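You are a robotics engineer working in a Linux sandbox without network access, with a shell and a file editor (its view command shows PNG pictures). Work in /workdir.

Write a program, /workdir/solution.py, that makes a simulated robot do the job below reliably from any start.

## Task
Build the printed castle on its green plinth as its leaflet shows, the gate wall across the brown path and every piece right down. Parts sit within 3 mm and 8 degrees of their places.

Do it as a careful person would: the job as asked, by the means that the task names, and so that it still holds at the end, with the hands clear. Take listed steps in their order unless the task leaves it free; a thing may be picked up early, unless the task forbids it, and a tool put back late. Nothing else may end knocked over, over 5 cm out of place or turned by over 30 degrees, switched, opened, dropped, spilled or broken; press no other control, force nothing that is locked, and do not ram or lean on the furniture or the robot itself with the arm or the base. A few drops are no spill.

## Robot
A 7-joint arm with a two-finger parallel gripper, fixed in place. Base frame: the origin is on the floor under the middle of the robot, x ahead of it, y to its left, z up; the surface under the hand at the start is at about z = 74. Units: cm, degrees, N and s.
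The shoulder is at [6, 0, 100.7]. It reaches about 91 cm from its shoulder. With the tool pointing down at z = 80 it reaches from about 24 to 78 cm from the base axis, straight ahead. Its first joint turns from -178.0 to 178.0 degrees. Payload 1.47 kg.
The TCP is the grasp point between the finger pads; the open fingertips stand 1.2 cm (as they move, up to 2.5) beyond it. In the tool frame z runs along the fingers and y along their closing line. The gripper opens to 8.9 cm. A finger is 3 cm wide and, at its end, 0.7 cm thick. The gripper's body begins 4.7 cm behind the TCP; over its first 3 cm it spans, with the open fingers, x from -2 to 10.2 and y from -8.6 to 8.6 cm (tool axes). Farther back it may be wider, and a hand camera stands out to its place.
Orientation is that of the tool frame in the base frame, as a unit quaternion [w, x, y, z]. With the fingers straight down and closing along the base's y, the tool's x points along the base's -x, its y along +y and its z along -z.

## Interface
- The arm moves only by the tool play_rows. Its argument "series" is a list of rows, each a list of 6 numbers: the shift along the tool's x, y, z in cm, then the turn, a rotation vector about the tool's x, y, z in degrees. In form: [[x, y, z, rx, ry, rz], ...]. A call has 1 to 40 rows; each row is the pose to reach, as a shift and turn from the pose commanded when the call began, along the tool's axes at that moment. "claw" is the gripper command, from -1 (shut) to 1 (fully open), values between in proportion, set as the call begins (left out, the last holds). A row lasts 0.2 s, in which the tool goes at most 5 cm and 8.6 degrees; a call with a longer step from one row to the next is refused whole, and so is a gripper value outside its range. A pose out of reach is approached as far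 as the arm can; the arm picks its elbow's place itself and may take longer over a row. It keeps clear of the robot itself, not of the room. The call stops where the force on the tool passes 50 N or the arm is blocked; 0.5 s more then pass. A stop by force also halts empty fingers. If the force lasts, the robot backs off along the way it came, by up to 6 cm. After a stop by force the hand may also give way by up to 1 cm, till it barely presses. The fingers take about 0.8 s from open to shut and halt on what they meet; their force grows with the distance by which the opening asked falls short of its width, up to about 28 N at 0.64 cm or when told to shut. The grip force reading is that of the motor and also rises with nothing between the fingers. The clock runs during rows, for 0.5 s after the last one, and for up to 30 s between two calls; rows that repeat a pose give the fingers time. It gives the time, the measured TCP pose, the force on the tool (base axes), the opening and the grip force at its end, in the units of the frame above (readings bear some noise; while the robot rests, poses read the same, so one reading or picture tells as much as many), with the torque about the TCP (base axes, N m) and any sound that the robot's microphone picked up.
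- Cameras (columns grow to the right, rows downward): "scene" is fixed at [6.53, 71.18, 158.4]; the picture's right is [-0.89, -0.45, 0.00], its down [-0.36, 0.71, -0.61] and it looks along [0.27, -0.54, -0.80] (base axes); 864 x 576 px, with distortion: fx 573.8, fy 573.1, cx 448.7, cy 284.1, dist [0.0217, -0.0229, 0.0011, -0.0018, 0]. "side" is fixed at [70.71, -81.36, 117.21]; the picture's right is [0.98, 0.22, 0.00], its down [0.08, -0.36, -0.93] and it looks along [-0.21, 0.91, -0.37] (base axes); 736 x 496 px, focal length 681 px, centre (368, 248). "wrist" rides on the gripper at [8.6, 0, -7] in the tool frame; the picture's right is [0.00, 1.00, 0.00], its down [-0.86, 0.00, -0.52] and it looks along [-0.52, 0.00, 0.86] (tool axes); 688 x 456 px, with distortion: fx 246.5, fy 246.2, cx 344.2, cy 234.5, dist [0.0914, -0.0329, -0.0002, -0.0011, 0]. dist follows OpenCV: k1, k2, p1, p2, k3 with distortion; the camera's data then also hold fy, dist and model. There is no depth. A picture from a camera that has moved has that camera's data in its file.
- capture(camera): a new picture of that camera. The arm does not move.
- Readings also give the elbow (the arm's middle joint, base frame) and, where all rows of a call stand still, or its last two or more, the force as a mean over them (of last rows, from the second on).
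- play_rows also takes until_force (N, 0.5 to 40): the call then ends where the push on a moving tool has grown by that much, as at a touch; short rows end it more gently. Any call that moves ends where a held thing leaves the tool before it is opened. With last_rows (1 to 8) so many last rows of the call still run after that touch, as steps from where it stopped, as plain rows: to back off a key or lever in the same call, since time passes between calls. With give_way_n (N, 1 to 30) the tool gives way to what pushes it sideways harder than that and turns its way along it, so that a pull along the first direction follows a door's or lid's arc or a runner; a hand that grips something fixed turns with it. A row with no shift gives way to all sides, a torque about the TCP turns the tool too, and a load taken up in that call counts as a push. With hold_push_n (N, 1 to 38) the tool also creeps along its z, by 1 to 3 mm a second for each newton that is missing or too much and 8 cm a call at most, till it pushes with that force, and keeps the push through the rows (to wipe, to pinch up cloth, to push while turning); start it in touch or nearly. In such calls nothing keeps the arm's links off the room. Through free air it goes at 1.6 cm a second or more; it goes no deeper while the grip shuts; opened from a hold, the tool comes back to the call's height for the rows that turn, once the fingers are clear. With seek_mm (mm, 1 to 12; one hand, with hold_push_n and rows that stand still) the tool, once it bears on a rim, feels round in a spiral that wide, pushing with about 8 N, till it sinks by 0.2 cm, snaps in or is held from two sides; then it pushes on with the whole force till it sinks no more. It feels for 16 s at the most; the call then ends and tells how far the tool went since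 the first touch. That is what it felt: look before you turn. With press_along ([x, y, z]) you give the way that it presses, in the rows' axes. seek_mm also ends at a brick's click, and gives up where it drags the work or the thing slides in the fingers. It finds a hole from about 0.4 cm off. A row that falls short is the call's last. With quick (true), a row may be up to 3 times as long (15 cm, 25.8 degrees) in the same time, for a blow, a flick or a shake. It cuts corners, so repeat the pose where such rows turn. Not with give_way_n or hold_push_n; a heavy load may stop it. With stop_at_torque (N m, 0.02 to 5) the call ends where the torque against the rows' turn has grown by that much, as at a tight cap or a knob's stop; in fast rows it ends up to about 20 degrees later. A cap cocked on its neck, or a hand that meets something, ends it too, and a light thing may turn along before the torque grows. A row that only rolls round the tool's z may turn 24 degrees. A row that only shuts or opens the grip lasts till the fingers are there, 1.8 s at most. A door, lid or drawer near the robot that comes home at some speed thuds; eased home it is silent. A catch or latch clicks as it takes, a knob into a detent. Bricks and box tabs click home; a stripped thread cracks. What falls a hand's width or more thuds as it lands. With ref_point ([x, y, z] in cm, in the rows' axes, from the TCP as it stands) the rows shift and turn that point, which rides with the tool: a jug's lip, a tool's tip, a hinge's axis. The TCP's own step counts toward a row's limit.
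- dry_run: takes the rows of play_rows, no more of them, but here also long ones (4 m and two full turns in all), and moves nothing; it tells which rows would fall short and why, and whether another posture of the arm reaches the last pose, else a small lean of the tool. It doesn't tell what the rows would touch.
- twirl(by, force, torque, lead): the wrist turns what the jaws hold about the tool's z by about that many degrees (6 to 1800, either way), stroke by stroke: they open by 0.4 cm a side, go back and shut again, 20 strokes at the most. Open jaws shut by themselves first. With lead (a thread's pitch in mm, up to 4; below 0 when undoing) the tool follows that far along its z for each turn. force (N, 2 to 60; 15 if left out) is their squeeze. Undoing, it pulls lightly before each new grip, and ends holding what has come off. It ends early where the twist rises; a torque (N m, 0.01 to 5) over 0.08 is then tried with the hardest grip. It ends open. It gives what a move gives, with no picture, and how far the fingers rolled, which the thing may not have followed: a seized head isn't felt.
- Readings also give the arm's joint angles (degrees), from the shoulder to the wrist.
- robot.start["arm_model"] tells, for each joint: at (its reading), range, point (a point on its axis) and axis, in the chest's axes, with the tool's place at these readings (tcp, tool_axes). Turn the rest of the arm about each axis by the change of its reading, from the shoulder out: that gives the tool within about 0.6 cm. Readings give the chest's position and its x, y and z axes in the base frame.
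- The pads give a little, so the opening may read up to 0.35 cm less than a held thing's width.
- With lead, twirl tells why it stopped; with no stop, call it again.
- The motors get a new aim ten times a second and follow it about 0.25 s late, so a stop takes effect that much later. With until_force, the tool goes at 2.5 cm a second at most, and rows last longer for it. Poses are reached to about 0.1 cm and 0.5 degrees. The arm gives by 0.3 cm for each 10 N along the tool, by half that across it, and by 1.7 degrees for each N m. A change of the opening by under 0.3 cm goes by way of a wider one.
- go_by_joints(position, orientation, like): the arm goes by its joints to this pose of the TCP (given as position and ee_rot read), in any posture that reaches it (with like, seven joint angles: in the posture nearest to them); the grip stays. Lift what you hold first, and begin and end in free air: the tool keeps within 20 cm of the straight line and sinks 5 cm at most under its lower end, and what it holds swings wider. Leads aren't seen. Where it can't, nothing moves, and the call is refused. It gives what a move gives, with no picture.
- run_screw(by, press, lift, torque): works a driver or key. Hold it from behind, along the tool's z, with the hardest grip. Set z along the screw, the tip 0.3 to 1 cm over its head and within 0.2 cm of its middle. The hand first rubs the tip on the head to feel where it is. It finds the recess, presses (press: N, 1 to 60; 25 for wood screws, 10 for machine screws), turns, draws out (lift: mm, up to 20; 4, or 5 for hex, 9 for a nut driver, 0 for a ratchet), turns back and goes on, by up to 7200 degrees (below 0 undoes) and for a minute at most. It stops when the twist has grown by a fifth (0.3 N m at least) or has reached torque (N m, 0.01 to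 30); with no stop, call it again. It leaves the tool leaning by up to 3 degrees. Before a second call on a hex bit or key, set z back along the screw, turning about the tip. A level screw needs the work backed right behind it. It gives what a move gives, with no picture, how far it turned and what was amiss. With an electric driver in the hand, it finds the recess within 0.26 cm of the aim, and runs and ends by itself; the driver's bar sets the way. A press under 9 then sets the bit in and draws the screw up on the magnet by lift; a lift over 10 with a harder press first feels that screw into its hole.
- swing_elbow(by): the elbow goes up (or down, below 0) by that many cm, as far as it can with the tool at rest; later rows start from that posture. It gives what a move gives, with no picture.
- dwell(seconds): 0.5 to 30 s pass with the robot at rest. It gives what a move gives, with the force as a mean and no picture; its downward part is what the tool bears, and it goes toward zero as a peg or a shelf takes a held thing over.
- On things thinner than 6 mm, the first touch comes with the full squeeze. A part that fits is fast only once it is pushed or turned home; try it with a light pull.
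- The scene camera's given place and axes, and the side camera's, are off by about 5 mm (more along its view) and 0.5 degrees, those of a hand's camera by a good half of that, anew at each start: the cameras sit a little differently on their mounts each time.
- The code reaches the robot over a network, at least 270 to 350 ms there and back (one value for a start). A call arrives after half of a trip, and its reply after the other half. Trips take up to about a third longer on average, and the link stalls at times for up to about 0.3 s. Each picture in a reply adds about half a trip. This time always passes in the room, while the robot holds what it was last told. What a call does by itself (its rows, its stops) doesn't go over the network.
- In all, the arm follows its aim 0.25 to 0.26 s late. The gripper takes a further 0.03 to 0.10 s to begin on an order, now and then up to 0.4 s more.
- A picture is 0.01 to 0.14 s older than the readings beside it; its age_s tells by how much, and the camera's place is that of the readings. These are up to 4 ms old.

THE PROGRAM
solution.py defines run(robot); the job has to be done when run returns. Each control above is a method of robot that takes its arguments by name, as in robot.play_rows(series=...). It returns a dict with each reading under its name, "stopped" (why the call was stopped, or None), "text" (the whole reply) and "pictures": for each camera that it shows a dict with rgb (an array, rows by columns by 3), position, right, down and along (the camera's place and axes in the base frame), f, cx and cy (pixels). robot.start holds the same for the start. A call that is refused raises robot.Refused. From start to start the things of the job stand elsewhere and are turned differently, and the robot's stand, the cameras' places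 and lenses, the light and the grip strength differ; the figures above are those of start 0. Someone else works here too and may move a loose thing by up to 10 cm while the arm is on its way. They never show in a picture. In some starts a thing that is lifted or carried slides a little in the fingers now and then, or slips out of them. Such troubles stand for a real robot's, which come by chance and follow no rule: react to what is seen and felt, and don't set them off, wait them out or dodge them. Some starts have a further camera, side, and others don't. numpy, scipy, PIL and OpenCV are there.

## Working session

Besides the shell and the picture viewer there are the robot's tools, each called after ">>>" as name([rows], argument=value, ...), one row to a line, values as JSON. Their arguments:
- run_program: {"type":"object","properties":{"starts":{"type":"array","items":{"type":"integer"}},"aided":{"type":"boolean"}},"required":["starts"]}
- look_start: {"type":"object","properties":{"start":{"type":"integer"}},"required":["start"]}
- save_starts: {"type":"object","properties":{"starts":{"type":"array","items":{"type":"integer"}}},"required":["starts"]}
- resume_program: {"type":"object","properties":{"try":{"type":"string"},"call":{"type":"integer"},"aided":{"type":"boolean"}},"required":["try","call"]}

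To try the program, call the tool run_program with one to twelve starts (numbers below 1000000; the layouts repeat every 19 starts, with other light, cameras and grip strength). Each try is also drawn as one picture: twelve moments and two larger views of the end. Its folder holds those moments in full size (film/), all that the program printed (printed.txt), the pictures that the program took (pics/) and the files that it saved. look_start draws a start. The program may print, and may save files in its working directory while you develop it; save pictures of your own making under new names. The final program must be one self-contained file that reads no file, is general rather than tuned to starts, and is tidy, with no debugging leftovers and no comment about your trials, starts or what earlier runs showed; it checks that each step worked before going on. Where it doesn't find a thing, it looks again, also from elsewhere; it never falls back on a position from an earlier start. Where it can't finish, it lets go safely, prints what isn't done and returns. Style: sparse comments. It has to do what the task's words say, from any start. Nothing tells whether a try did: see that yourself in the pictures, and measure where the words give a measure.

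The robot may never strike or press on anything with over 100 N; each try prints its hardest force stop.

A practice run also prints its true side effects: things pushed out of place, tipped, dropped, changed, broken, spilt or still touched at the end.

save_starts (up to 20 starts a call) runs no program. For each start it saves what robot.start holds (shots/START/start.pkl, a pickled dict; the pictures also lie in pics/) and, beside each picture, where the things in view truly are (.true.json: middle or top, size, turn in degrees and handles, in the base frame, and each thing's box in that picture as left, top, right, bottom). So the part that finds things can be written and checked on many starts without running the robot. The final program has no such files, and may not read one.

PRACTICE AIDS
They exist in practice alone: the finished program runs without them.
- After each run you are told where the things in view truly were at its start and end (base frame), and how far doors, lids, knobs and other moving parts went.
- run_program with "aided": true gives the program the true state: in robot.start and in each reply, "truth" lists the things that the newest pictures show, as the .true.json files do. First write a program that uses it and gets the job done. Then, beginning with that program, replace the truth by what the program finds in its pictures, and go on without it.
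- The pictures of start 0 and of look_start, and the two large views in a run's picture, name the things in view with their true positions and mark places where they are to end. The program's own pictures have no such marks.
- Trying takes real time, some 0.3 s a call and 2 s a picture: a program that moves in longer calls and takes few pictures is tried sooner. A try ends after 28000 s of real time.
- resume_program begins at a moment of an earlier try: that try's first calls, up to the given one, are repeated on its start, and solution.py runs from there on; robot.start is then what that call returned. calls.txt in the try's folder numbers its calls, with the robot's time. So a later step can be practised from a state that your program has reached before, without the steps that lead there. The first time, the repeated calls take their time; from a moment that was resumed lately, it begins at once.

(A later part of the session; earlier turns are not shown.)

```bash
cd /workdir; cat dev/src/f_plan.py
```

```text
# ---------------------------------------------------------------- planning

TRAVEL_Z = TABLE_Z + 10.0  # clear of any loose part
RISE_Z = TABLE_Z + 14.0    # how high the hand must be able to rise over a grasp
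RELEASE = 1.2  # how far the fingers open to let go


@dataclass(eq=False)
class Slot:
    """A place in the castle, in the plinth's frame; the path runs along -y."""
    kind: Kind
    pose: Pose
    gate: bool = False
    part: Part = None

    @property
    def name(self):
        return "gate wall" if self.gate else self.kind.name


def leaflet_steps():
    return ([Slot(TOWER, flat(x, y, 1.6)) for x, y in CORNERS]
            + [Slot(WALL, flat(*at)) for at in ((0, 7.5, 1.6), (-7.5, 0, 1.6, 90), (7.5, 0, 1.6, 90))]
            + [Slot(WALL, flat(0, -7.5, 1.6), gate=True), Slot(KEEP, flat(0, 0, 1.6))]
            + [Slot(BATTLEMENT, flat(x, y, 8.6)) for x, y in CORNERS]
            + [Slot(TURRET, flat(x, y, 10.1)) for x, y in CORNERS]
            + [Slot(STOREY, flat(0, 0, 8.2)), Slot(ROOF, flat(0, 0, 12)), Slot(FLAG, flat(0, 0, 16))])


@dataclass(eq=False)
class Grasp:
    tool: Pose      # in the part's frame, as the hand comes down
    held: Pose      # the same once the fingers have shut and squared the part up
    width: float
    opening: float
    cost: float
    skew: float = 0.0  # how far askew the part may stay, held by its corners

    def way_in(self, part):
        """The steepest direction from which the fingers pass the part's sides."""
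        axis = part.pose.R @ self.held.R[:, 1]
        return unit(UP - axis * axis[2])


@dataclass(eq=False)
class Move:
    """A way to set a part down elsewhere; the poses are those over the origin."""
    grasp: Grasp
    cost: float
    left: int = 0          # moves still needed after it to make the part stand
    released: Pose = Pose()
    settled: Pose = Pose()


def grip_pose(kind, yaw, pitch, tips, shift=0.0):
    R = tool_axes(yaw, pitch)
    pad = along(yaw, shift) + UP * (tips - 1.2 * R[2, 2] + 1.5 * abs(R[2, 0]))
    return Pose(R, pad - (finger_reach(kind.width) - 1.2) * R[:, 2])


def grip_yaws(kind):
    if kind in (BATTLEMENT, TURRET):  # gripped on a facet, they don't roll between the pads
        return np.arange(11.25, 360, 22.5)
    return np.arange(0, 360, kind.grip_period or 15)


@functools.cache
def building_grasps(kind):
    """Grasps with which a part can go straight into the castle."""
    grasps = []
    for yaw, pitch, (gap, cost) in itertools.product(
            grip_yaws(kind), (0, -10, 10, -20, 20), ((2.2, 0), (1.2, 0.4))):
        tool = grip_pose(kind, yaw, pitch, kind.tips)
        grasps.append(Grasp(tool, tool, kind.width, kind.width + gap, cost + abs(pitch) / 8))
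    return grasps


def face_points(half, low, high):
    """Points over the upright plane midway between two faces of a part."""
    shares = np.indices((11, 11)).reshape(2, -1) / 10
    return np.c_[half * (2 * shares[0] - 1), 0 * shares[0], low + (high - low) * shares[1]]


def pad_margins(x, depth):
    """How far inside a pad's outline points lie, given from the middle of its tip."""
    return np.minimum(np.minimum(1.5 - abs(x), depth), 3.4 - depth)


@functools.cache
def fetching_moves(kind):
    """Moves, also with leaning, skewed, high, narrow and off-centre grasps, that fetch a standing part."""
    moves = []
    skews = (0, -15, 15, -30, 30) if kind.grip_period else (0,)
    rolls = (0, -15, 15, -30, 30) if kind is WALL else (0,)
    holds = list(itertools.product(range(-40, 60, 10), (0, -3, 3) if kind is WALL else (0,)))
    holds += itertools.product((45, 50), (-0.7, -1.4, -2.1, -2.8, -3.5, -5))  # for what is barely in reach
    for yaw, (pitch, shift), skew, roll, high, narrow in itertools.product(
            grip_yaws(kind), holds, skews, rolls, (0, 1), (0, 1)):
        tips = 0.8 * kind.face[2] - 0.5 if high else kind.tips + abs(roll) / 30
        held = grip_pose(kind, yaw, pitch, tips, shift)
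        x, _, z = held.local(face_points(*kind.face) @ rot_z(yaw).T).T
        if shift and pad_margins(x, finger_reach(kind.width) - z).max() < 0.3:
            continue
        pivot = Pose(None, along(yaw, shift * (kind is WALL)) - along(90, np.sign(roll) * kind.width / 2))
        tool = pivot * Pose(rot_z(skew) @ rot([roll, 0, 0])) * pivot.inv() * held
        opening = min(kind.width + (0.85 if narrow else 1.8) + abs(skew) / 14 + abs(roll) / 6, FULL_OPENING)
        cost = abs(pitch) / 25 + abs(skew) / 12 + abs(roll) / 10 + high + 1.5 * narrow
        cost += abs(shift) * (0.33 if kind is WALL else 2.2)
        moves.append(Move(Grasp(tool, held, kind.width, opening, cost, abs(skew) * (kind is not WALL)), cost))
    return moves


def pinches(kind, up):
    """Ways to close on a part: axes with y across it, its width, and points midway between the pads."""
    spins = np.arange(0, 360, kind.grip_period) if kind.face[0] else heading(up) + np.arange(0, 360, 30)
    ways = [(rot_z(spin), kind.width, face_points(*kind.face) @ rot_z(spin).T) for spin in spins]
    if kind is WALL:
        face = face_points(4.5, -0.7, 0.7)[:, [0, 2, 1]] + 2.6 * UP
        ways += [(rot([side, 0, 0]), 5.2, face) for side in (90, -90)]
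    return [way for way in ways if abs(way[0][:, 1] @ up) < 0.72]


def fingerings(R, width, face):
    """Grasps with the tool's axes R that cover enough of a face."""
    middle = face.mean(0)
    x, _, z = ((face - middle) @ R).T
    for dx, dz in itertools.product(np.arange(-6, 7) * min(0.8, 0.3 + np.ptp(x) / 10),
                                    np.arange(z.min() + 0.35, z.max() + 2, 0.25 + np.ptp(z) / 25)):
        margin = pad_margins(x - dx, dz - z)
        if margin.max() > 0.33:
            lever = np.hypot(x[margin > 0].mean(), z[margin > 0].mean())
            spread = np.hypot(x[margin > 0].std(), z[margin > 0].std())
            tool = Pose(R, middle + R @ [dx, 0, dz - finger_reach(width)])
            cost = 8 * max(0, 1 - margin.max()) ** 2 + lever * (0.15 + 0.25 / (spread + 0.2))
            yield Grasp(tool, tool, width, width + 1.8, cost)


def landings(kind, grasp, targets):
    """Moves that turn a gripped part about the closing line till a target direction points up."""
    boxes = hand_boxes(grasp.width + RELEASE, grasp.width)

    def lying(pitch):
        part = Part(kind, Pose(tool_axes(0, pitch) @ grasp.held.R.T))
        return part.pose.shifted(-np.r_[part.middle[:2], part.levels[0]])

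    for left, target in targets:
        x, _, z = target @ grasp.held.R
        level = np.degrees(np.arctan2(x, -z))
        leans = np.linspace(0, kind.lean, 1 + int(kind.lean / 7)) if left == 0 else [0]
        for lean in leans:
            pitch = level - np.sign(level) * lean
            if -56 < pitch < 71 and lean <= abs(level):
                released = lying(pitch)
                tool = released * grasp.held
                drop = max(0, 0.15 - lowest(tool, boxes))
                if drop <= 0.9 * (kind is FLAG) and lowest(tool, boxes[8:]) > 0.8:
                    cost = abs(pitch / 45) ** 3 + 3 * (lean / (kind.lean + 1)) ** 2 + 3 * drop
                    yield Move(grasp, grasp.cost + cost + 8 * left, left, released.raised(drop), lying(level))


@functools.cache
def righting_moves(kind, up):
    """Moves that bring a fallen part nearer to standing; up is the vertical in its own frame."""
    up, moves = unit(np.array(up)), []
    lie = Part(kind, Pose(swing(up, UP)))
    for axes, width, face in pinches(kind, up):
        side, across = axes[:, 0], axes[:, 1]
        down = unit(across * (across @ up) - up)
        targets = [(2, -down)] + [(0, UP)] * int(abs(across[2]) < 0.5)
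        targets += [(1, side), (1, -side)] * (kind not in (BATTLEMENT, ROOF))
        boxes = hand_boxes(width + 1.8, width)
        for pitch in range(-50, 66, 8):
            R = np.c_[np.cross(across, down), across, down] @ rot([0, pitch, 0])
            for grasp in fingerings(R, width, face):
                tool = lie.pose * grasp.tool
                if lowest(tool, boxes) > lie.levels[0] + 0.13:
                    grasp.cost += abs(pitch / 45) ** 3 + 4 * abs(across @ up)
                    moves += landings(kind, grasp, targets)
    return moves


def moves_for(part):
    if part.standing:
        return fetching_moves(part.kind)
    return righting_moves(part.kind, tuple(np.round(part.pose.R[2], 2)))


def box_gap(tool, boxes, points):
    """The least distance of points from boxes that ride with the tool."""
    local = tool.local(points)
    local = local[((local > boxes[:, 0].min(0) - 3) & (local < boxes[:, 1].max(0) + 3)).all(1), None]
    if not len(local):
        return 3.0
    outside = np.maximum(boxes[:, 0] - local, local - boxes[:, 1]).clip(0)
    return min(3.0, float(np.sqrt((outside ** 2).sum(2).min())))


def lowest(tool, boxes):
    up = tool.R[2]
    return tool.t[2] + np.minimum(boxes[:, 0] * up, boxes[:, 1] * up).sum(1).min()


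def skins(parts):
    return np.vstack([part.skin for part in parts] + [np.zeros((0, 3))])


def crowding(gap, least):
    return np.inf if gap < least else 3 * max(0.0, 1.2 - gap) + 0.1 * (3 - gap)


def cheapest(items, *stages):
    """Yields (cost, *item), cheap ones first; each stage adds a cost and runs only when needed."""
    heap = [(cost + 0.3 * len(stages), n, 0, item) for n, (cost, item) in enumerate(items)]
    heapq.heapify(heap)
    while heap:
        cost, n, stage, item = heapq.heappop(heap)
        if stage == len(stages):
            yield cost, *item
        else:
            cost += stages[stage](*item) - 0.3
            if cost < np.inf:
                heapq.heappush(heap, (cost, n, stage + 1, item))


class Planner:
    """Chooses grasps and ways that the arm reaches and that touch nothing."""

    def __init__(self, kin):
        self.kin = kin
        self.tall = np.zeros((0, 3))
        self.clutter = np.zeros((0, 3))
        self.peaks = []     # the tops of what stands higher than a loose part
        self.failures = []  # tool poses at which a grasp went wrong

    def reaches(self, tool, seed=None):
        if np.linalg.norm(tool.t - 24 * tool.R[:, 2] - self.kin.shoulder) > 78:
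            return None
        q = self.kin.solve(tool, seed)
        if q is not None and len(self.tall):
            joints = self.kin.forward(q)[1]
            forearm = np.linspace(joints[3], joints[5], 8)
            if np.linalg.norm(forearm[:, None] - self.tall, axis=2).min() < 8:
                return None
        return q

    def strain(self, tool, top):
        """What it costs the arm to work at a pose and to rise from it to the height top."""
        q = self.reaches(tool)
        if q is None or self.reaches(tool.at_height(max(top, tool.t[2] + 3)), q) is None:
            return np.inf
        return (q[6] / 170) ** 4 + abs(q[6]) / 400 + max(0, 45 - q[3]) / 8 + max(0, q[3] - 160) / 8

    def pick_cost(self, part, grasp, points):
        tool = part.pose * grasp.tool
        boxes = hand_boxes(grasp.opening, grasp.width)
        if lowest(tool, boxes) < TABLE_Z + 0.1 or lowest(tool, boxes[[4, 9, 11, 12, 13]]) < TABLE_Z + 0.8:
            return np.inf
        cost = 0
        for height in (0, 2, 4.5) if not part.standing else (0,):
            cost = max(cost, crowding(box_gap(tool.shifted(grasp.way_in(part) * height), boxes, points),
                                      0.3 if part.standing else 0.15))
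            if cost == np.inf:
                return cost
        if box_gap(tool, hand_boxes(grasp.opening), part.skin) < 0.3:
            return np.inf
        cost += 2 * max(0, 0.8 - box_gap(tool, boxes, self.clutter))
        cost += 3 * sum(np.linalg.norm(tool.t - failure.t) < 2.5 and angle_of(tool.R @ failure.R.T) < 20
                        for failure in self.failures)
        return cost + self.strain(tool, RISE_Z)

    def place_cost(self, tool, width, points):
        boxes = hand_boxes(min(width + RELEASE, FULL_OPENING), width)
        cost = crowding(box_gap(tool, boxes, points), 0.1)
        return cost if cost == np.inf else cost + self.strain(tool, max(tool.t[2] + 8, TABLE_Z + 16))

    def polar(self, tool):
        yaw, pitch = tool_angles(tool.R)
        azimuth = self.kin.azimuth(tool.t)
        radius = np.linalg.norm((tool.t - self.kin.shoulder)[:2])
        return np.r_[azimuth, radius, tool.t[2], wrap(yaw - azimuth), pitch,
                     rotvec(tool_axes(yaw, pitch).T @ tool.R)]

    def from_polar(self, azimuth, radius, z, yaw, pitch, *rest):
        return Pose(tool_axes(azimuth + yaw, pitch) @ rot(rest or (0, 0, 0)),
                    self.kin.shoulder * [1, 1, 0] + along(azimuth, radius) + UP * z)

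    def lifted(self, tool, boxes):
        """The pose raised, if need be, over the loose parts and the castle."""
        floor = max([TRAVEL_Z] + [np.interp(np.linalg.norm((tool.t - peak)[:2]), (21, 31),
                                            (peak[2] + 2.5, TRAVEL_Z)) for peak in self.peaks])
        return tool.raised(max(0, floor - lowest(tool, boxes)))

    def climb(self, tool, boxes):
        """Poses straight up till all is cleared; where the arm would be stretched, the tool leans back."""
        axis = along(self.kin.azimuth(tool.t) - 90)
        for lean in range(0, 31, 6) if self.polar(tool)[1] > 55 else ():
            top = self.lifted(Pose(rot(axis * lean) @ tool.R, tool.t), boxes)
            if self.reaches(top) is not None:
                return [tool.at_height(np.clip(RISE_Z, tool.t[2], top.t[2]))] * bool(lean) + [top]
        return [self.lifted(tool, boxes)]

    def route(self, start, goal, boxes):
        """Poses from start to goal, round the robot and over everything; None if there is no way."""
        a, b = self.polar(start), self.polar(goal)
        length = np.linalg.norm([np.radians(b[0] - a[0]) * max(a[1], b[1]), *(b - a)[1:3]])
        turn = np.linalg.norm([b[0] + b[3] - a[0] - a[3], *(b - a)[4:]])
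        for pull, rise in ((0, 0), (0.3, 0), (0.6, 0), (1, 0), (1, 8), (1, 16)):
            count = int(max(length / 3.8, turn / 7.2, 9 * bool(pull))) + 1
            poses, q = [], None
            for share in np.arange(1, count) / count:
                point, bow = a + (b - a) * share, min(1, 3 * share, 3 - 3 * share)
                point[[1, 4]] += pull * bow * ((46, 0) - point[[1, 4]])
                pose = self.lifted(self.from_polar(*point), boxes).raised(rise * bow)
                q = self.reaches(pose, q)
                if q is None or box_gap(pose, boxes, self.tall) < 0.3 + 1.7 * bow:
                    break
                poses.append(pose)
            else:
                return poses + [goal]
        return None

    def lookout(self, point, turn, distance, steep=0):
        """A pose from which the hand camera looks at a point, or None."""
        boxes = hand_boxes(FULL_OPENING)
        pitches = sorted((0, 15, -15, 30, -30, 45), key=lambda pitch: abs(pitch - steep))
        for pitch, further in itertools.product(pitches, (0, 6)):
            R = tool_axes(self.kin.azimuth(point) + turn, pitch)
            tool = self.lifted(Pose(R, point - R @ HAND_CAMERA(UP * (distance + further))), boxes)
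            if self.strain(tool, 0) < 2 and box_gap(tool, boxes, self.tall) > 2.5:
                return tool
        return None
```

```bash
cd /workdir; cat dev/src/h_build.py
```

```text
# ---------------------------------------------------------------- building

# Where a part that doesn't go down is tried next, in the plinth's frame.
NUDGES = [(0, 0), (0, 0), (0.2, 0), (-0.1, 0.17), (-0.1, -0.17), (-0.28, 0), (0.14, 0.24), (0.14, -0.24)]


class Builder(Scene):
    def __init__(self, robot):
        super().__init__(robot)
        self.doubts = []   # points round which things may not be as they were
        self.checked = []  # parts known not to get hemmed in

    def points_near(self, point, apart=None, things=None):
        points = skins(thing for thing in things or self.things if thing is not apart)
        return points[np.linalg.norm(points - point, axis=1) < 36]

    def seating(self, slot, held, points):
        """The cheapest of a part's equal poses in its slot, as (cost, pose in the plinth's frame)."""
        places = [slot.pose * Pose(rot_z(angle)) for angle in np.arange(0, 360, slot.kind.period)]
        return min(((self.planner.place_cost(self.plinth.pose * place * held, slot.kind.width, points), place)
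                    for place in places), key=lambda option: option[0])

    def direct_grasp(self, slot, parts, apart=None):
        """The best part and grasp with which to fill a slot at one go, or None."""
        near = {part: self.points_near(part.middle, apart or part) for part in parts}
        at_seat = {part: self.points_near(self.plinth.pose(slot.pose.t), apart or part) for part in parts}
        items = [(grasp.cost + np.linalg.norm(part.middle - self.plinth.middle) / 8, (part, grasp))
                 for part in parts for grasp in building_grasps(slot.kind)]
        return next(cheapest(items, lambda part, grasp: self.planner.pick_cost(part, grasp, near[part]),
                             lambda part, grasp: self.seating(slot, grasp.held, at_seat[part])[0]), None)

    def choices(self, slot):
        parts = sorted((part for part in self.loose if part.kind is slot.kind), key=lambda part: part.door)
        if slot.kind is WALL and any(other.gate and not other.part for other in self.slots):
            return parts[-1:] if slot.gate else parts[:-1]
        return parts

    def pick(self, part, grasp):
        arm, name = self.arm, part.kind.name
        tool, way = part.pose * grasp.tool, grasp.way_in(part)
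        clear = way * (part.levels[1] + 2.5 - lowest(tool, hand_boxes(grasp.opening, grasp.width)))
        self.planner.failures.append(tool)
        self.travel(tool.shifted(clear), grasp.opening)
        self.doubts.append(part.middle)
        if not self.confirm(part, [self.look()]):
            self.loose.remove(part)
            raise Trouble(f"the {name} wasn't where it had been")
        tool = part.pose * grasp.tool
        if np.linalg.norm((tool.t + clear - arm.pose.t)[:2]) > 0.3:
            arm.move(tool.shifted(clear))
        if arm.move(tool, until_force=5):
            arm.move(arm.pose.shifted(clear))
            raise Trouble(f"the fingers didn't get round the {name}")
        self.confirm(part, [self.look()])
        trace("miss", (part.pose * grasp.tool).local(arm.pose.t))
        before = arm.pose.inv() * part.pose
        arm.grip(0.0)
        if not -0.6 < arm.opening - grasp.width < 0.4 + grasp.width * np.radians(grasp.skew):
            arm.grip(grasp.opening)
            arm.move(arm.pose.shifted(clear))
            raise Trouble(f"the fingers didn't get hold of the {name}")
        self.planner.failures.pop()
        self.loose.remove(part)
        self.held, arm.holding = part, arm.opening
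        self.in_hand = grasp.held.inv().shifted((before.t - grasp.tool.inv().t) * [1, 0, 1])
        view = self.look()
        if grasp.skew:
            scan(part, [view], [], 0.3, grasp.skew)
        frame = Pose(rot_z(tool_angles(view.tool.R)[0]), part.middle)
        spin = 0 if part.kind is TURRET else 3
        motion, edges, _ = fit([part], [view], self.things, (0.2, 0.05, 0.02, 0.3, 0.3, spin), frame, (3, 3) + FINE)
        trace("gripped", edges, (view.tool.inv() * part.pose).t - self.in_hand.t, rotvec(motion.R))
        if edges > 0.5:
            self.in_hand = view.tool.inv() * part.pose
        self.doubts.pop()

    def release(self):
        self.held, self.arm.holding = None, 0.0
        self.arm.grip(min(self.arm.opening + RELEASE, FULL_OPENING))

    def lower(self, goal):
        """Lowers the held part till it bears, pushing harder if it halts early; True if it went right down."""
        arm = self.arm
        for force in (4, 8, 12):
            if not arm.glide(goal.raised(-0.1 - 0.03 * force), until_force=force) and arm.force[2] < 2.5:
                arm.glide(goal.raised(-1.2), step=0.15, until_force=force)
            trace("push", force, arm.pose.t - goal.t, arm.force)
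            if arm.pose.t[2] < goal.t[2] + 0.15:
                break
        return arm.pose.t[2] < goal.t[2] + 0.35

    def seat(self, slot):
        arm, part, kind = self.arm, self.held, slot.kind
        _, place = self.seating(slot, self.in_hand.inv(), self.points_near(self.plinth.pose(slot.pose.t)))
        support = max((other for other in self.castle
                       if np.linalg.norm((other.pose.t - self.plinth.pose(place.t))[:2]) < 1),
                      key=lambda other: other.levels[1], default=None)

        def goal():
            return self.plinth.pose * place * self.in_hand.inv()

        def lined_up(views):
            if not (self.measure_held(views[-1]) and self.measure_castle(views, support)):
                raise Trouble(f"the {slot.name} can't be lined up with its seat")
            error = (self.plinth.pose * place).inv() * part.pose
            trace("error", error.t, rotvec(error.R))
            return np.hypot(*error.t[:2]) < 0.08 and angle_of(error.R) < 1.0

        self.note_peaks()
        self.travel(self.planner.lifted(goal().raised(kind.depth + 2.5), self.load()))
        self.doubts.append(self.plinth.pose.t)
        above = self.look()
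        lined_up([above])
        for nudge in NUDGES:
            for _ in range(4):
                if arm.glide(goal().raised(kind.depth + 0.4), until_force=8):
                    arm.move(arm.pose.raised(1))
                if lined_up([above, self.look()]):
                    break
            shift = self.plinth.pose.R[:, :2] @ nudge
            if any(nudge):
                arm.glide(arm.pose.shifted(shift))
            if self.lower(goal().shifted(shift)):
                break
            trace("NOTE stuck", slot.name, nudge)
            arm.glide(arm.pose.at_height(goal().t[2] + kind.depth + 0.4), step=0.6)
        else:
            raise Trouble(f"the {slot.name} doesn't go down")
        trace("seated", slot.name, self.plinth.pose.local((arm.pose * self.in_hand).t) - place.t, arm.force @ self.plinth.pose.R)
        part.pose, slot.part = self.plinth.pose * place, part
        self.release()
        arm.move(arm.pose.raised(0.5), arm.pose.raised(kind.depth + 4))
        if self.stays(part, [self.look()]):
            self.doubts.pop()
        else:
            trace("NOTE doubt", slot.name)

    def set_downs(self, part, move):
        """Places (as turns about the vertical and shifts) with room for a move, best first."""
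        planner = self.planner
        points = skins(thing for thing in self.things if thing is not part)
        room = cKDTree(points[:, :2]).query(self.spots[:, :2])[0] - part.kind.shape.radius
        radius = np.linalg.norm((self.spots - planner.kin.shoulder)[:, :2], axis=1)
        costs = abs(radius - 50) / 6 - np.minimum(room, 7) + np.linalg.norm(self.spots - part.pose.t, axis=1) / 30
        costs += 0.4 * np.maximum(INLAND + 4 - self.margins(self.spots), 0)
        costs[room < 1] = np.inf
        items = []
        while len(items) < 200 and costs.min() < np.inf:
            spot = self.spots[costs.argmin()]
            items += [(costs.min(), (flat(*spot, yaw),)) for yaw in range(0, 360, 20)]
            costs[np.linalg.norm(self.spots - spot, axis=1) < 5] = np.inf
        tool = move.released * move.grasp.held
        return cheapest(items, lambda place: planner.place_cost(place * tool, move.grasp.width, points))

    def put_down(self, pose, settled):
        arm, part = self.arm, self.held
        self.travel((pose * self.in_hand.inv()).raised(2))
        self.measure_held(self.look())
        arm.move((pose * self.in_hand.inv()).raised(0.6))
        if not arm.move((pose * self.in_hand.inv()).raised(-1.2), until_force=2.5):
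            self.spots = self.spots[np.linalg.norm((self.spots - pose.t)[:, :2], axis=1) > 8]
            raise Trouble(f"the {part.kind.name} didn't come down on the bench")
        part.pose = settled
        self.loose.append(part)
        self.doubts.append(part.middle)
        self.release()

    def options(self, parts, things=None, apart=None):
        """Moves for which the hand can grip one of the parts, best first."""
        near = {part: self.points_near(part.middle, apart or part, things) for part in parts}
        pick_cost = functools.cache(lambda part, grasp: self.planner.pick_cost(part, grasp, near[part]))
        return cheapest([(move.cost, (part, move)) for part in parts for move in moves_for(part)],
                        lambda part, move: pick_cost(part, move.grasp))

    def leads_on(self, part, move, place):
        """Whether the next step could be taken with a part after a move."""
        then = Part(part.kind, place * move.settled)
        if move.left == 0:
            slot = next(slot for slot in self.slots if slot.kind is part.kind and not slot.part)
            return self.direct_grasp(slot, [then], part)
        return any(later.left < move.left
                   for _, _, later in itertools.islice(self.options([then], apart=part), 1))

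    def shift(self, parts):
        """Sets one of the parts down where, and how, it is better to work with; False if it can't."""
        tried, fallback = collections.Counter(), None
        for _, part, move in itertools.islice(self.options(parts), 3000):
            sort = part, move.left, round(tool_angles((move.released * move.grasp.held).R)[1] / 15)
            tried[sort] += 1
            if tried[sort] <= 2:
                for _, place in itertools.islice(self.set_downs(part, move), 12):
                    if self.leads_on(part, move, place):
                        return self.carry_out(part, move, place)
                    fallback = fallback or (part, move, place)
            if len(tried) > 8:
                break
        return bool(fallback) and self.carry_out(*fallback)

    def carry_out(self, part, move, place):
        trace("NOTE move", part.kind.name, part.pose, move.left, move.cost, tool_angles((part.pose * move.grasp.tool).R), tool_angles((place * move.released * move.grasp.held).R), place * move.released)
        standing = part.standing
        self.pick(part, move.grasp)
        self.put_down(place * move.released, place * move.settled)
        if standing:
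            self.doubts.pop()
        return True

    def set_aside(self):
        """Puts the held part on a free spot of the bench."""
        part = Part(self.held.kind, self.arm.pose * self.in_hand)
        part.pose = Pose(swing(part.pose.R[:, 2], UP) @ part.pose.R if part.pose.tilt < 35 else part.pose.R)
        rest = part.pose.shifted(-np.r_[part.middle[:2], part.levels[0]])
        grasp = Grasp(self.in_hand.inv(), self.in_hand.inv(), self.arm.opening, self.arm.opening, 0)
        for _, place in self.set_downs(self.held, Move(grasp, 0, 0, rest, rest)):
            return self.put_down(place * rest, place * rest)
        raise Trouble("there is no room on the bench")

    def hemmed_in(self, part):
        """Whether the growing castle would put a loose part out of reach."""
        if np.linalg.norm(part.middle - self.plinth.middle) > 32:
            return False
        index = max(n for n, slot in enumerate(self.slots) if slot.kind is part.kind)
        coming = [Part(slot.kind, self.plinth.pose * slot.pose) for slot in self.slots[:index]]
        now, later = (next(self.options([part], [self.plinth, *self.fixed, *more]), [np.inf])[0]
                      for more in (self.castle, coming))
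        return later > max(now + 2, 4.5)

    def make_way(self):
        """Moves a loose part that would get hemmed in; False if there is none."""
        for part in [part for part in self.loose if part not in self.checked]:
            moved = self.hemmed_in(part) and self.shift([part])
            self.checked.append(part)
            if moved:
                return True
        return False

    def free(self, parts):
        """Moves one of the parts or, failing that, a neighbour that is in the way."""
        if self.shift(parts):
            return
        for other in sorted(self.loose, key=lambda other: np.linalg.norm(other.middle - parts[0].middle))[:4]:
            rest = [thing for thing in self.things if thing is not other]
            if other not in parts and any(self.options(parts, rest)) and self.shift([other]):
                return
        raise Trouble(f"the {parts[0].kind.name} can't be gripped")

    def fill(self, slot):
        plan = self.direct_grasp(slot, self.choices(slot))
        if not plan:
            return self.free(self.choices(slot))
        cost, part, grasp = plan
        trace("STEP", slot.name, cost, part.pose, tool_angles(grasp.held.R), grasp.opening)
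        self.pick(part, grasp)
        self.seat(slot)

    def step(self):
        """Does what comes next; True once the castle stands and has been looked over."""
        slot = next((slot for slot in self.slots if not slot.part), None)
        if not len(self.bench):
            self.survey()
        elif self.held:
            self.set_aside()
        elif abs(self.arm.joints[2]) > 60:
            self.travel(self.parking())
            self.straighten()
        elif self.doubts or self.missing():
            point = self.doubts[-1] if self.doubts else self.plinth.pose.t
            self.doubts = [other for other in self.doubts if np.linalg.norm((other - point)[:2]) > 12]
            self.look_over(np.r_[point[:2], TABLE_Z + 2])
            if self.missing():
                raise Trouble(f"the {next(iter(self.missing())).name} isn't to be seen")
        elif fallen := [part for part in self.loose if not part.standing]:
            self.free(fallen)
        elif slot:
            if not self.make_way():
                self.fill(slot)
        else:
            self.look_over(self.plinth.pose.t)
            return all(slot.part for slot in self.slots)
        return False

    def build(self):
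        most, idle = 0, 0
        while idle < 30:
            dump(self)
            try:
                if self.step():
                    return
            except Slip:
                trace("TROUBLE slip", self.held.kind.name, self.arm.pose * self.in_hand)
                print(f"The {self.held.kind.name} has slipped out of the fingers.")
                self.doubts.append(self.arm.pose.t)
                self.held = None
            except Trouble as trouble:
                trace("TROUBLE", trouble)
                print(f"Setback: {trouble}.")
                idle += 3
            placed = len(self.castle)
            most, idle = max(most, placed), 0 if placed > most else idle + 1

    def withdraw(self):
        """Sets down what the hand holds and takes the hand away."""
        if self.held:
            with contextlib.suppress(Trouble):
                self.set_aside()
        if self.held:
            with contextlib.suppress(Trouble):
                self.arm.move(self.arm.pose.at_height(TABLE_Z + 2), until_force=2.5)
            self.release()
        try:
            self.travel(self.parking())
        except Trouble:
            self.arm.move(self.arm.pose.at_height(PARKING_Z))


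def run(robot):
    builder = Builder(robot)
    restore(builder)
    try:
        builder.build()
    finally:
        builder.withdraw()
    left = [slot.name for slot in builder.slots if not slot.part]
    print("Not in place: " + ", ".join(left) + "." if left else "The castle stands.")
```

```bash
cd /workdir; cat dev/src/g_scene.py
```

```text
# ---------------------------------------------------------------- looking

BENCH = np.array([[-15.0, -70.0], [105.0, 95.0]])
SURVEY_Z = 106.0
PARKING_Z = 108.0
CARRY_STEP = 2.2  # cm a row with a part in the hand
INLAND = 16.0     # how far from the bench's edge parts are kept, where there is room


class Scene:
    """What is where on the bench, kept up to date by the hand camera."""

    def __init__(self, robot):
        self.robot = robot
        self.arm = Arm(robot)
        self.planner = Planner(self.arm.kin)
        self.mount = Pose()
        self.slots = leaflet_steps()
        self.plinth = None
        self.fixed = []
        self.loose = []
        self.bench = self.spots = np.zeros((0, 3))
        self.held = None
        self.in_hand = None  # the held part's pose in the tool frame

    @property
    def castle(self):
        return [part for part in (self.plinth, *(slot.part for slot in self.slots)) if part]

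    @property
    def things(self):
        return self.castle + self.loose + self.fixed

    def others(self, part):
        return [thing for thing in (*self.things, self.held) if thing and thing is not part]

    def missing(self):
        counts = collections.Counter(slot.kind for slot in self.slots if not slot.part)
        return counts - collections.Counter(part.kind for part in (*self.loose, self.held) if part)

    def look(self):
        picture = self.robot.capture(camera="wrist")["pictures"]["wrist"]
        view = View(picture, self.arm.opening, self.mount)
        self.arm.pose = view.tool
        if self.held:
            self.held.pose = view.tool * self.in_hand
        trace("look", view.tool)
        return view

    def load(self):
        """The hand and what it holds, as boxes in the tool frame."""
        if not self.held:
            return hand_boxes(FULL_OPENING, 2.0)
        corners = self.in_hand(self.held.kind.shape.corners)
        return np.concatenate([hand_boxes(self.arm.opening), [[corners.min(0), corners.max(0)]]])

    def note_peaks(self):
        groups = [self.castle] * bool(self.plinth) + [[part] for part in self.loose]
        peaks = [np.r_[group[0].middle[:2], max(part.levels[1] for part in group)] for group in groups]
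        self.planner.peaks = [peak for peak in peaks if peak[2] > TRAVEL_Z - 2.1]

    def margins(self, points):
        """How far points lie within the bench's outline."""
        sides = ConvexHull(self.bench[:, :2]).equations
        return -(np.asarray(points)[..., :2] @ sides[:, :2].T + sides[:, 2]).max(-1)

    def inland(self, boxes):
        """A low, free way by which a part just picked up leaves the bench's edge; it may be empty."""
        start, middle, points = self.arm.pose, self.held.middle, skins(self.things)
        best, way = self.margins(middle) + 1, []
        if best > INLAND - 2 or lowest(start, boxes) > TABLE_Z + 1.5:
            return way
        for lift, angle in itertools.product((1.5, 4), range(0, 360, 15)):
            shifts = UP * lift + np.outer(np.arange(1, 15), along(angle))
            margins = self.margins(middle + shifts)
            for shift, margin, gain in zip(shifts, margins, np.diff(margins, prepend=self.margins(middle))):
                pose = start.shifted(shift)
                if gain < 0.4 or margin > INLAND or box_gap(pose, boxes, points) < 1.3:
                    break
                worth = margin - 0.5 * lift - 0.1 * np.linalg.norm(shift)
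                if worth > best and self.planner.strain(pose, RISE_Z) < 3:
                    best, way = worth, [start.raised(lift)] * 2 + [pose] * 2
        return way

    def travel(self, goal, opening=None):
        """Goes straight up, over everything, and straight down to the goal."""
        arm, planner, boxes = self.arm, self.planner, self.load()
        self.note_peaks()
        aside = self.inland(boxes) if self.held else []
        rise, (*fall, over) = planner.climb([arm.pose, *aside][-1], boxes), planner.climb(goal, boxes)
        route = planner.route(rise[-1], over, boxes)
        if route is None:
            raise Trouble("there is no free way")
        if rise[-1].t[2] > arm.pose.t[2] + 0.5:
            route = [arm.pose.raised(0.5), *aside, *rise, rise[-1]] + route
        if self.held:
            why = arm.move(*route, over, step=CARRY_STEP)
        elif len(route) > 3:
            why = arm.move(*route[:3], settle=0) or arm.move(*route[3:], over, opening=opening)
        else:
            why = arm.move(*route, over, opening=opening)
        if not why and (fall or over.t[2] > goal.t[2] + 0.1):
            why = arm.move(*fall, goal, step=2.5)
        if why:
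            raise Trouble(f"the arm stopped on its way ({why})")
        if abs(arm.joints[2]) > 30 and goal.t[2] > TRAVEL_Z:
            arm.read(self.robot.swing_elbow(by=15))
            trace("swing", arm.reply)

    def parking(self, turn=0, radius=42):
        return self.planner.from_polar(self.arm.kin.azimuth(self.arm.pose.t) + turn, radius, PARKING_Z, 0, 0)

    def straighten(self):
        """From high over the bench, takes up the posture with the elbow up."""
        if not any(self.arm.jump(self.parking(turn, radius)) for turn in (0, 20, -20) for radius in (42, 50)):
            raise Trouble("the arm can't take up its working posture")

    def views_from(self, poses):
        views = []
        for pose in poses:
            if pose is not None:
                try:
                    self.travel(pose, FULL_OPENING)
                    views.append(self.look())
                except Trouble as trouble:
                    trace("skipped", trouble)
        return views

    def sweep(self, first, last, offset=0.0):
        """Pictures of the bench between two azimuths, near and far."""
        at = self.planner.from_polar
        return self.views_from(
            [at(azimuth + offset, 39, SURVEY_Z, 0, 10) for azimuth in np.arange(first, last + 1, 25)]
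            + [at(azimuth + offset, 60, SURVEY_Z, 0, 31) for azimuth in np.arange(last - 5, first, -17.5)])

    def look_round(self, point, turns=(-110, 0, 110), distance=25, top=False):
        self.note_peaks()
        turns = sorted(turns, reverse=bool(self.planner.polar(self.arm.pose)[3] > 0))
        poses = [self.planner.lookout(point, turn, distance) for turn in turns]
        poses[len(turns) // 2:0] = [self.planner.lookout(point, 0, distance, 30)] * top
        return self.views_from(poses)

    def note(self, part, views):
        """Takes a part that has been found into the stock."""
        if part.kind is WALL:
            part.door = door_warmth(part, nearest_views(part, views, 12), self.things)
        if part.kind is TURRET and part.pose.tilt < 5:
            face_windows(part, nearest_views(part, views, 8))
        if part.kind is FLAG and part.pose.tilt < 5:
            face_pennant(part, nearest_views(part, views, 8))
        trace("found", part.kind.name, part.pose, part.door)
        for slot in self.slots:
            if slot.kind is part.kind and not slot.part and fits(part, self.plinth.pose * slot.pose):
                slot.part = part
                return
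        self.loose.append(part)

    def take_stock(self, views):
        for part in find(self.missing(), views, BENCH, self.things):
            self.note(part, views)

    def survey(self):
        self.plinth, self.loose, self.fixed, self.slots = None, [], [], leaflet_steps()
        self.arm.move(self.arm.pose.at_height(max(self.arm.pose.t[2], PARKING_Z)))
        self.straighten()
        views = self.sweep(-50, 100)
        self.plinth = find_plinth(views, BENCH)
        if not self.plinth:
            views += self.sweep(-100, 150, 10)
            self.plinth = find_plinth(views, BENCH)
        if not self.plinth:
            raise Trouble("the plinth isn't to be seen")
        self.mount, _ = calibrate(self.plinth, views, [])
        self.fixed = [part for part in [find_leaflet(views, BENCH, [self.plinth])] if part]
        self.planner.tall = skins(self.fixed)
        self.take_stock(views)
        views += self.look_round(self.plinth.pose.t)
        close = views[-3:] + nearest_views(self.plinth, views[:-3], 8)
        self.mount, edges = calibrate(self.plinth, close, self.things)
        trace("mount", self.mount.t, rotvec(self.mount.R), edges, self.plinth.pose)
        turn = path_side(self.plinth, nearest_views(self.plinth, views, 8), self.things)
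        if edges < 0.55 or turn is None:
            raise Trouble("the plinth and its path can't be made out")
        self.plinth.pose = self.plinth.pose * Pose(rot_z(turn))
        for view in views:
            view.camera = view.reading * self.mount
        self.take_stock(views)
        self.bench, self.spots, self.planner.clutter = ground(views, BENCH, self.things)

    def confirm(self, part, views, span=0.5):
        """Measures a loose part anew; False if it isn't there."""
        probe = Part(part.kind, part.pose)
        edges = locate(probe, views, self.others(part), span)
        trace("confirm", part.kind.name, edges, probe.pose.t - part.pose.t, wrap(probe.pose.yaw - part.pose.yaw))
        if edges < (0.5 if part.standing else 0.42):
            return False
        round_one = part.kind is TURRET and part.standing
        part.pose = Pose(part.pose.R, probe.pose.t) if round_one else probe.pose
        return True

    def stays(self, part, views):
        """Whether the views show a part at its pose; None if they hardly show that place."""
        probe = Part(part.kind, part.pose)
        _, edges, points = fit([probe], views, self.others(part), (0.3, 0.3, 0.3, 2, 2, 4),
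                               Pose(part.pose.R, part.middle), (3,) + FINE)
        trace("stays", part.kind.name, edges, points, probe.pose.t - part.pose.t, rotvec(probe.pose.R @ part.pose.R.T))
        return None if points < 50 else bool(edges > 0.42 and fits(probe, part.pose))

    def measure_castle(self, views, support=None):
        """Follows small shifts of the castle; False if it isn't where it was."""
        castle, start = self.castle, self.plinth.pose
        others = [thing for thing in self.others(None) if thing not in castle]
        motion, edges, _ = fit(castle, views, others, (0.5, 0.5, 0, 0, 0, 3), start, emphasis={support: 4})
        _, plinth_edges, points = fit([self.plinth], views, castle + others, (0,) * 6, reaches=(2.5,))
        trace("castle", self.plinth.pose, edges, plinth_edges, points)
        if max(edges, plinth_edges) < 0.42:
            self.shift_castle(motion.inv())
            return False
        return True

    def shift_castle(self, motion):
        for part in self.castle:
            part.pose = motion * part.pose

    def follow_castle(self, views):
        """Measures the castle, and looks for it nearby if it has been moved."""
        if self.measure_castle(views):
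            return
        old = self.plinth.pose
        found = find_plinth(views, old.t[:2] + np.array([[-25], [25]]), 0.35)
        if found:
            turn = path_side(found, views, [])
            yaw = old.yaw + wrap(found.pose.yaw - old.yaw, 90) if turn is None else found.pose.yaw + turn
            self.shift_castle(flat(*found.pose.t, yaw) * old.inv())
        if not self.measure_castle(views):
            raise Trouble("the plinth isn't where it was")

    def review(self, views):
        """Forgets the parts that the views show to be gone from their places."""
        def close(part):
            return [view for view in nearest_views(part, views, 6)
                    if np.linalg.norm(view.camera.t - part.middle) < 42]

        if len(close(self.plinth)) > 1:
            self.follow_castle(close(self.plinth))
            carried = []
            for slot in reversed(self.slots):
                if slot.part:
                    loaded = any(np.allclose(slot.pose.t[:2], top.pose.t[:2]) for top in carried)
                    if loaded or self.stays(slot.part, close(slot.part)) is not False:
                        carried.append(slot)
                    else:
                        trace("NOTE gone", slot.name, slot.part.pose)
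                        slot.part = None
            slot = next((slot for slot in self.slots if not slot.part), None)
            if slot and self.missing()[slot.kind]:
                part = Part(slot.kind, self.plinth.pose * slot.pose)
                if self.stays(part, close(part)):  # it has dropped onto its seat
                    self.note(part, views)
        self.loose = [part for part in self.loose
                      if len(close(part)) < 2 or self.stays(part, close(part)) is not False]
        for part in self.loose:
            if part.kind is TURRET and part.standing and len(close(part)) > 2:
                face_windows(part, close(part))

    def recover(self, kind, views, area):
        """Finds a missing part, however it lies, by the colours of a kind; False if there is none."""
        places = likely_places(kind, views, area, self.things, self.bench)
        for point in itertools.islice(places, 12 if area is BENCH else 5):
            kinds = [other for other in self.missing() if other.resembles(kind)]
            edges, part = identify(kinds, point, views, self.things)
            if 0.3 < edges < 0.62:
                views += self.look_round(part.middle, (-70, 70), 20, top=True)
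                edges, part = identify(kinds, point, views, self.things)
            if edges > 0.5:
                settle(part)
                self.note(part, views)
                return True
        return False

    def search(self, views, area):
        for kind in self.missing():
            while self.missing()[kind] and self.recover(kind, views, area):
                pass

    def look_over(self, point):
        """Checks all things round a point, and looks further and further for those that are gone."""
        views = self.look_round(point, top=True)
        self.review(views)
        self.search(views, point[:2] + np.array([[-22], [22]]))
        if self.missing():
            views += self.look_round(self.plinth.pose.t, (-150, -55, 55, 150), top=True)
            self.review(views)
            points = np.array([point[:2], self.plinth.pose.t[:2]])
            self.search(views, np.array([points.min(0) - 24, points.max(0) + 24]))
        for first, last in ((-50, 100), (-100, 150)):
            if self.missing():
                views += self.sweep(first, last, 8)
                self.take_stock(views)
                self.search(views, BENCH)

    def sight_held(self, view):
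        """The held part's pose in the tool frame; None if it isn't seen.

        One view hardly tells a turn between the pads from a shift, so a turn must fit much better.
        """
        kind, start = self.held.kind, self.held.pose
        pads = view.tool * Pose(rot([90, 0, 0]), UP * (finger_reach(self.arm.opening) - 1.2))
        sliding = (0.005, 0.005, 0.5, 0, 0, 0 if kind is TURRET else 0.3)
        turning = (0.5, 0.5, 0.1, 1, 0 if kind is TURRET else 3, 5)
        swung = Part(kind, start)
        scan(swung, [view], self.castle, 1.2, 16, pads)
        results = []
        for doubt, starts, freedom, frame in (
                (0, [start], sliding, None),
                (0.03, [start.raised(dz) for dz in np.arange(-1.5, 0.8, 0.25)], sliding, None),
                (0.2, [start, swung.pose], turning, pads)):
            probe = Part(kind, start)
            edges = best_fit(probe, starts, [view], self.castle, freedom, frame)
            results.append((edges - doubt, edges, probe.pose))
        _, edges, pose = max(results, key=lambda result: result[0])
        trace("held", kind.name, [r[0] for r in results], pose.t - start.t, rotvec(pose.R @ start.R.T), "SLID" * int(np.linalg.norm(pose.t - start.t) > 0.2 or pose is results[2][2]))
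        return view.tool.inv() * pose if edges > 0.42 else None

    def measure_held(self, view):
        """Follows the held part if it has slid in the fingers; False if it can't be made out."""
        seen = self.sight_held(view)
        if seen:
            self.in_hand = seen
            self.held.pose = view.tool * seen
        return seen is not None
```

```bash
cd /workdir; cat dev/src/e_arm.py; cat dev/src/a_head.py; cat dev/final.py
```

```text
# ---------------------------------------------------------------- arm

class Trouble(Exception):
    """A step did not go as planned."""


class Slip(Trouble):
    """The held part has left the fingers."""


class Kinematics:
    """The arm's joints in the posture with the elbow up."""

    def __init__(self, start):
        model = start["arm_model"]
        chest = Pose(np.array(start["chest axes"], float).T, start["chest position"])
        self.at = np.array(model["at"], float)
        self.range = np.array(model["range"], float) + [9, -9]
        self.range[3] = 34, self.range[3, 1] + 4  # neither stretched nor folded right up
        self.range[5, 0] = 8  # the wrist never straightens
        self.points = chest(model["point"])
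        self.axes = np.array(model["axis"], float) @ chest.R.T
        self.axes /= np.linalg.norm(self.axes, axis=1)[:, None]
        self.tool = chest * Pose(np.array(model["tool_axes"], float).T, model["tcp"])
        self.shoulder = self.points[0]

    def forward(self, q):
        R, t, points, axes = np.eye(3), np.zeros(3), [], []
        for point, axis, turn in zip(self.points, self.axes, q - self.at):
            points.append(R @ point + t)
            axes.append(R @ axis)
            step = rot(axis * turn)
            t = t + R @ (point - step @ point)
            R = R @ step
        return Pose(R, t) * self.tool, np.array(points), np.array(axes)

    def azimuth(self, point):
        return heading(point - self.shoulder)

    def solve(self, goal, seed=None):
        """Joint angles for a tool pose, with a margin to all limits, or None."""
        if seed is None:
            az = self.azimuth(goal.t - 24 * goal.R[:, 2])
            seed = [az, 10, 0, 100, 0, 70, wrap(az - tool_angles(goal.R)[0])]
        q = np.array(seed, float)
        free = [0, 1, 3, 4, 5, 6]
        for _ in range(25):
            pose, points, axes = self.forward(q)
            error = np.r_[goal.t - pose.t, 30 * cv2.Rodrigues(goal.R @ pose.R.T)[0].ravel()]
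            if np.linalg.norm(error) < 0.1:
                return q if ((q > self.range[:, 0]) & (q < self.range[:, 1])).all() else None
            J = np.vstack([np.cross(axes, pose.t - points).T, 30 * axes.T])[:, free]
            step = np.degrees(np.linalg.solve(J.T @ J + np.eye(6), J.T @ error))
            q[free] += step * min(1.0, 30 / np.abs(step).max())
        return None


class Arm:
    def __init__(self, robot):
        self.robot = robot
        self.kin = Kinematics(robot.start)
        self.holding = 0.0  # the opening at which the fingers took hold
        self.read(robot.start)

    def read(self, reply):
        w, x, y, z = reply["ee_rot"]
        self.pose = Pose(Rotation.from_quat([x, y, z, w]).as_matrix(), reply["position"])
        self.joints = np.array(reply["joint angles"], float)
        self.opening = reply["opening"]
        self.force = np.array(reply["contact_force"], float)
        self.stopped = reply["stopped"]
        self.reply = reply

    def play(self, poses, opening=None, **options):
        """Runs through tool poses, one a row; returns why it stopped, or None."""
        if opening is not None:
            options["claw"] = float(np.clip(2 * opening / FULL_OPENING - 1, -1, 1))
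        poses = list(poses)
        while poses:
            back = self.pose.inv()
            rows = []
            for pose in poses[:40]:
                step = back * pose
                turn = rotvec(step.R)
                if np.linalg.norm(turn) > 160:
                    break
                rows.append([float(v) for v in (*step.t, *turn)])
            goal, poses = poses[len(rows) - 1], poses[len(rows):]
            try:
                self.read(self.robot.play_rows(series=rows, **options))
            except self.robot.Refused as why:
                raise Trouble(f"a move was refused ({why})") from why
            trace("play", len(rows), goal.t, self.pose.t - goal.t, options, self.reply)
            options.pop("claw", None)
            if self.holding and (self.opening < self.holding / 2
                                 or "left the tool" in (self.stopped or "")):
                self.holding = 0.0
                raise Slip("a part slipped out of the fingers")
            if self.stopped:
                return self.stopped
            miss = goal.inv() * self.pose
            if np.linalg.norm(miss.t) > 1.5 or angle_of(miss.R) > 5:
                return "fell short"
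        return None

    def line(self, start, goal, step):
        turn = rotvec(goal.R @ start.R.T)
        count = int(max(1, np.ceil(np.linalg.norm(goal.t - start.t) / step),
                        np.ceil(np.linalg.norm(turn) / 7.8)))
        return [Pose(rot(turn * s) @ start.R, start.t + (goal.t - start.t) * s)
                for s in np.arange(1, count + 1) / count]

    def move(self, *goals, step=4.5, settle=1, **options):
        poses = [self.pose]
        for goal in goals:
            poses += self.line(poses[-1], goal, step)
        return self.play(poses[1:] + poses[-1:] * settle, **options)

    def glide(self, goal, step=2.2, **options):
        """A straight move that keeps close to its line, but yields to what pushes it sideways."""
        return self.move(goal, step=step, settle=0, give_way_n=1, **options)

    def grip(self, opening, rows=3):
        return self.play([self.pose] * rows, opening)

    def jump(self, goal):
        """Goes by the joints to a pose in free air, into the elbow-up posture."""
        q = self.kin.solve(goal)
        if q is None:
            return False
        x, y, z, w = Rotation.from_matrix(goal.R).as_quat()
        try:
            self.read(self.robot.go_by_joints(
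                position=[float(v) for v in goal.t], orientation=[float(v) for v in (w, x, y, z)],
                like=[float(v) for v in q]))
        except self.robot.Refused as why:
            trace("refused", why)
            return False
        trace("jump", goal.t, q, self.reply)
        return np.abs(self.joints - q).max() < 45


"""Builds the printed castle on its plinth, step by step as its leaflet shows.

The hand camera finds the parts by colour and shape and measures them by fitting
their edges. Units are cm, degrees and N.
"""
import collections
import contextlib
import functools
import heapq
import itertools
from dataclasses import dataclass

import cv2
import numpy as np
from scipy import ndimage
from scipy.spatial import ConvexHull, cKDTree
from scipy.spatial.transform import Rotation

TABLE_Z = 74.0
FULL_OPENING = 8.87
UP = np.array([0.0, 0.0, 1.0])


# ---------------------------------------------------------------- geometry

def rot(vector):
    """Rotation matrix of a rotation vector in degrees."""
    return cv2.Rodrigues(np.radians(np.asarray(vector, float)))[0]


def rotvec(R):
    return Rotation.from_matrix(R).as_rotvec(degrees=True)


def angle_of(R):
    return float(np.linalg.norm(rotvec(R)))


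def rot_z(angle):
    return rot([0, 0, angle])


def unit(v):
    return v / np.maximum(np.linalg.norm(v, axis=-1, keepdims=True), 1e-12)


def swing(a, b):
    """The least rotation that takes the direction a to b."""
    axis = np.cross(a, b) + [1e-9, 0, 0]
    return rot(unit(axis) * np.degrees(np.arctan2(np.linalg.norm(axis), a @ b)))


def wrap(angle, period=360.0):
    return (angle + period / 2) % period - period / 2


def heading(v):
    return float(np.degrees(np.arctan2(v[1], v[0])))


def along(angle, length=1.0):
    return rot_z(angle)[:, 0] * length


class Pose:
    def __init__(self, R=None, t=(0, 0, 0)):
        self.R = np.eye(3) if R is None else R
        self.t = np.array(t, float)

    def __mul__(self, other):
        R = self.R @ other.R
        return Pose(1.5 * R - 0.5 * R @ R.T @ R, self.R @ other.t + self.t)  # kept orthonormal

    def __call__(self, points):
        return np.asarray(points, float) @ self.R.T + self.t

    def local(self, points):
        return (np.asarray(points, float) - self.t) @ self.R

    def inv(self):
        return Pose(self.R.T, -self.t @ self.R)

    def shifted(self, d):
        return Pose(self.R, self.t + d)

    def raised(self, dz):
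        return self.shifted(UP * dz)

    def at_height(self, z):
        return self.raised(z - self.t[2])

    @property
    def yaw(self):
        return heading(self.R[:, 0] if abs(self.R[2, 0]) < 0.8 else np.cross(self.R[:, 1], UP))

    @property
    def tilt(self):
        return float(np.degrees(np.arccos(np.clip(self.R[2, 2], -1, 1))))


def flat(x, y, z, yaw=0.0):
    return Pose(rot_z(yaw), [x, y, z])


def tool_axes(yaw, pitch=0.0):
    """Fingers down, the camera's side towards yaw; a positive pitch raises the camera."""
    return rot_z(yaw) @ np.diag([1.0, -1.0, -1.0]) @ rot([0, pitch, 0])


def tool_angles(R):
    yaw = heading(R[:, 1]) + 90
    return yaw, float(np.degrees(np.arctan2(R[:, 2] @ along(yaw), -R[2, 2])))


import glob, re, ast, sys
s = ''.join(open(f).read() for f in sorted(glob.glob('/workdir/dev/src/[a-y]_*.py')))
def sub(a, b):
    global s
    assert s.count(a) == 1, (s.count(a), a)
    s = s.replace(a, b)
sub('''                try:
                    self.travel(pose, FULL_OPENING)
                    views.append(self.look())
                except Trouble as trouble:
                    trace("skipped", trouble)
''', '''                with contextlib.suppress(Trouble):
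                    self.travel(pose, FULL_OPENING)
                    views.append(self.look())
''')
sub('''        else:
            trace("NOTE doubt", slot.name)
''', '')
s = re.sub(r'(?m)^ *(trace\(.*|dump\(self\)|restore\(builder\))\n', '', s)
sub('''except self.robot.Refused as why:
            return False''', '''except self.robot.Refused:
            return False''')
sub('motion, edges, _ = fit([part], [view], self.things, (0.2', '_, edges, _ = fit([part], [view], self.things, (0.2')
sub('_, plinth_edges, points = fit(', '_, plinth_edges, _ = fit(')
sub('cost, part, grasp = plan', '_, part, grasp = plan')
sub('for score, part in sorted(guesses, key=lambda item: -item[0])', 'for _, part in sorted(guesses, key=lambda item: -item[0])')
sub('        self.reply = reply\n', '')
sub('        self.stopped = reply["stopped"]\n', '        self.stopped = reply["stopped"]\n')
s = re.sub(r'\n{4,}', '\n\n\n', s).rstrip() + '\n'
assert not re.search(r'trace|dump\(|restore\(|open\(|pickle', s)
open('/workdir/dev/final_solution.py', 'w').write(s)
tree = ast.parse(s)
loads = [n.id for n in ast.walk(tree) if isinstance(n, ast.Name) and isinstance(n.ctx, ast.Load)]
attrs = [n.attr for n in ast.walk(tree) if isinstance(n, ast.Attribute) and isinstance(n.ctx, ast.Load)]
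for f in ast.walk(tree):
    if isinstance(f, (ast.FunctionDef, ast.Module)):
        inner = [n.id for n in ast.walk(f) if isinstance(n, ast.Name) and isinstance(n.ctx, ast.Load)]
        names = {n.id for n in ast.walk(f) if isinstance(n, ast.Name) and isinstance(n.ctx, ast.Store)}
        if isinstance(f, ast.FunctionDef):
            names |= {a.arg for a in f.args.args} - {'self'}
            if f.name not in loads + attrs and not f.name.startswith('__'): print('unused function', f.name)
        for n in names - set(inner) - {'_'} - set(attrs if isinstance(f, ast.Module) else []): print('unused', getattr(f, 'name', 'module'), n)
    if isinstance(f, (ast.Import, ast.ImportFrom)):
        for a in f.names:
            if (a.asname or a.name) not in loads: print('unused import', a.name)
for n in {n.attr for n in ast.walk(tree) if isinstance(n, ast.Attribute) and isinstance(n.ctx, ast.Store)} - set(attrs): print('unused attr', n)
print(len(s.split('\n')), 'lines; long:', [i + 1 for i, l in enumerate(s.split('\n')) if len(l) > 115])
```

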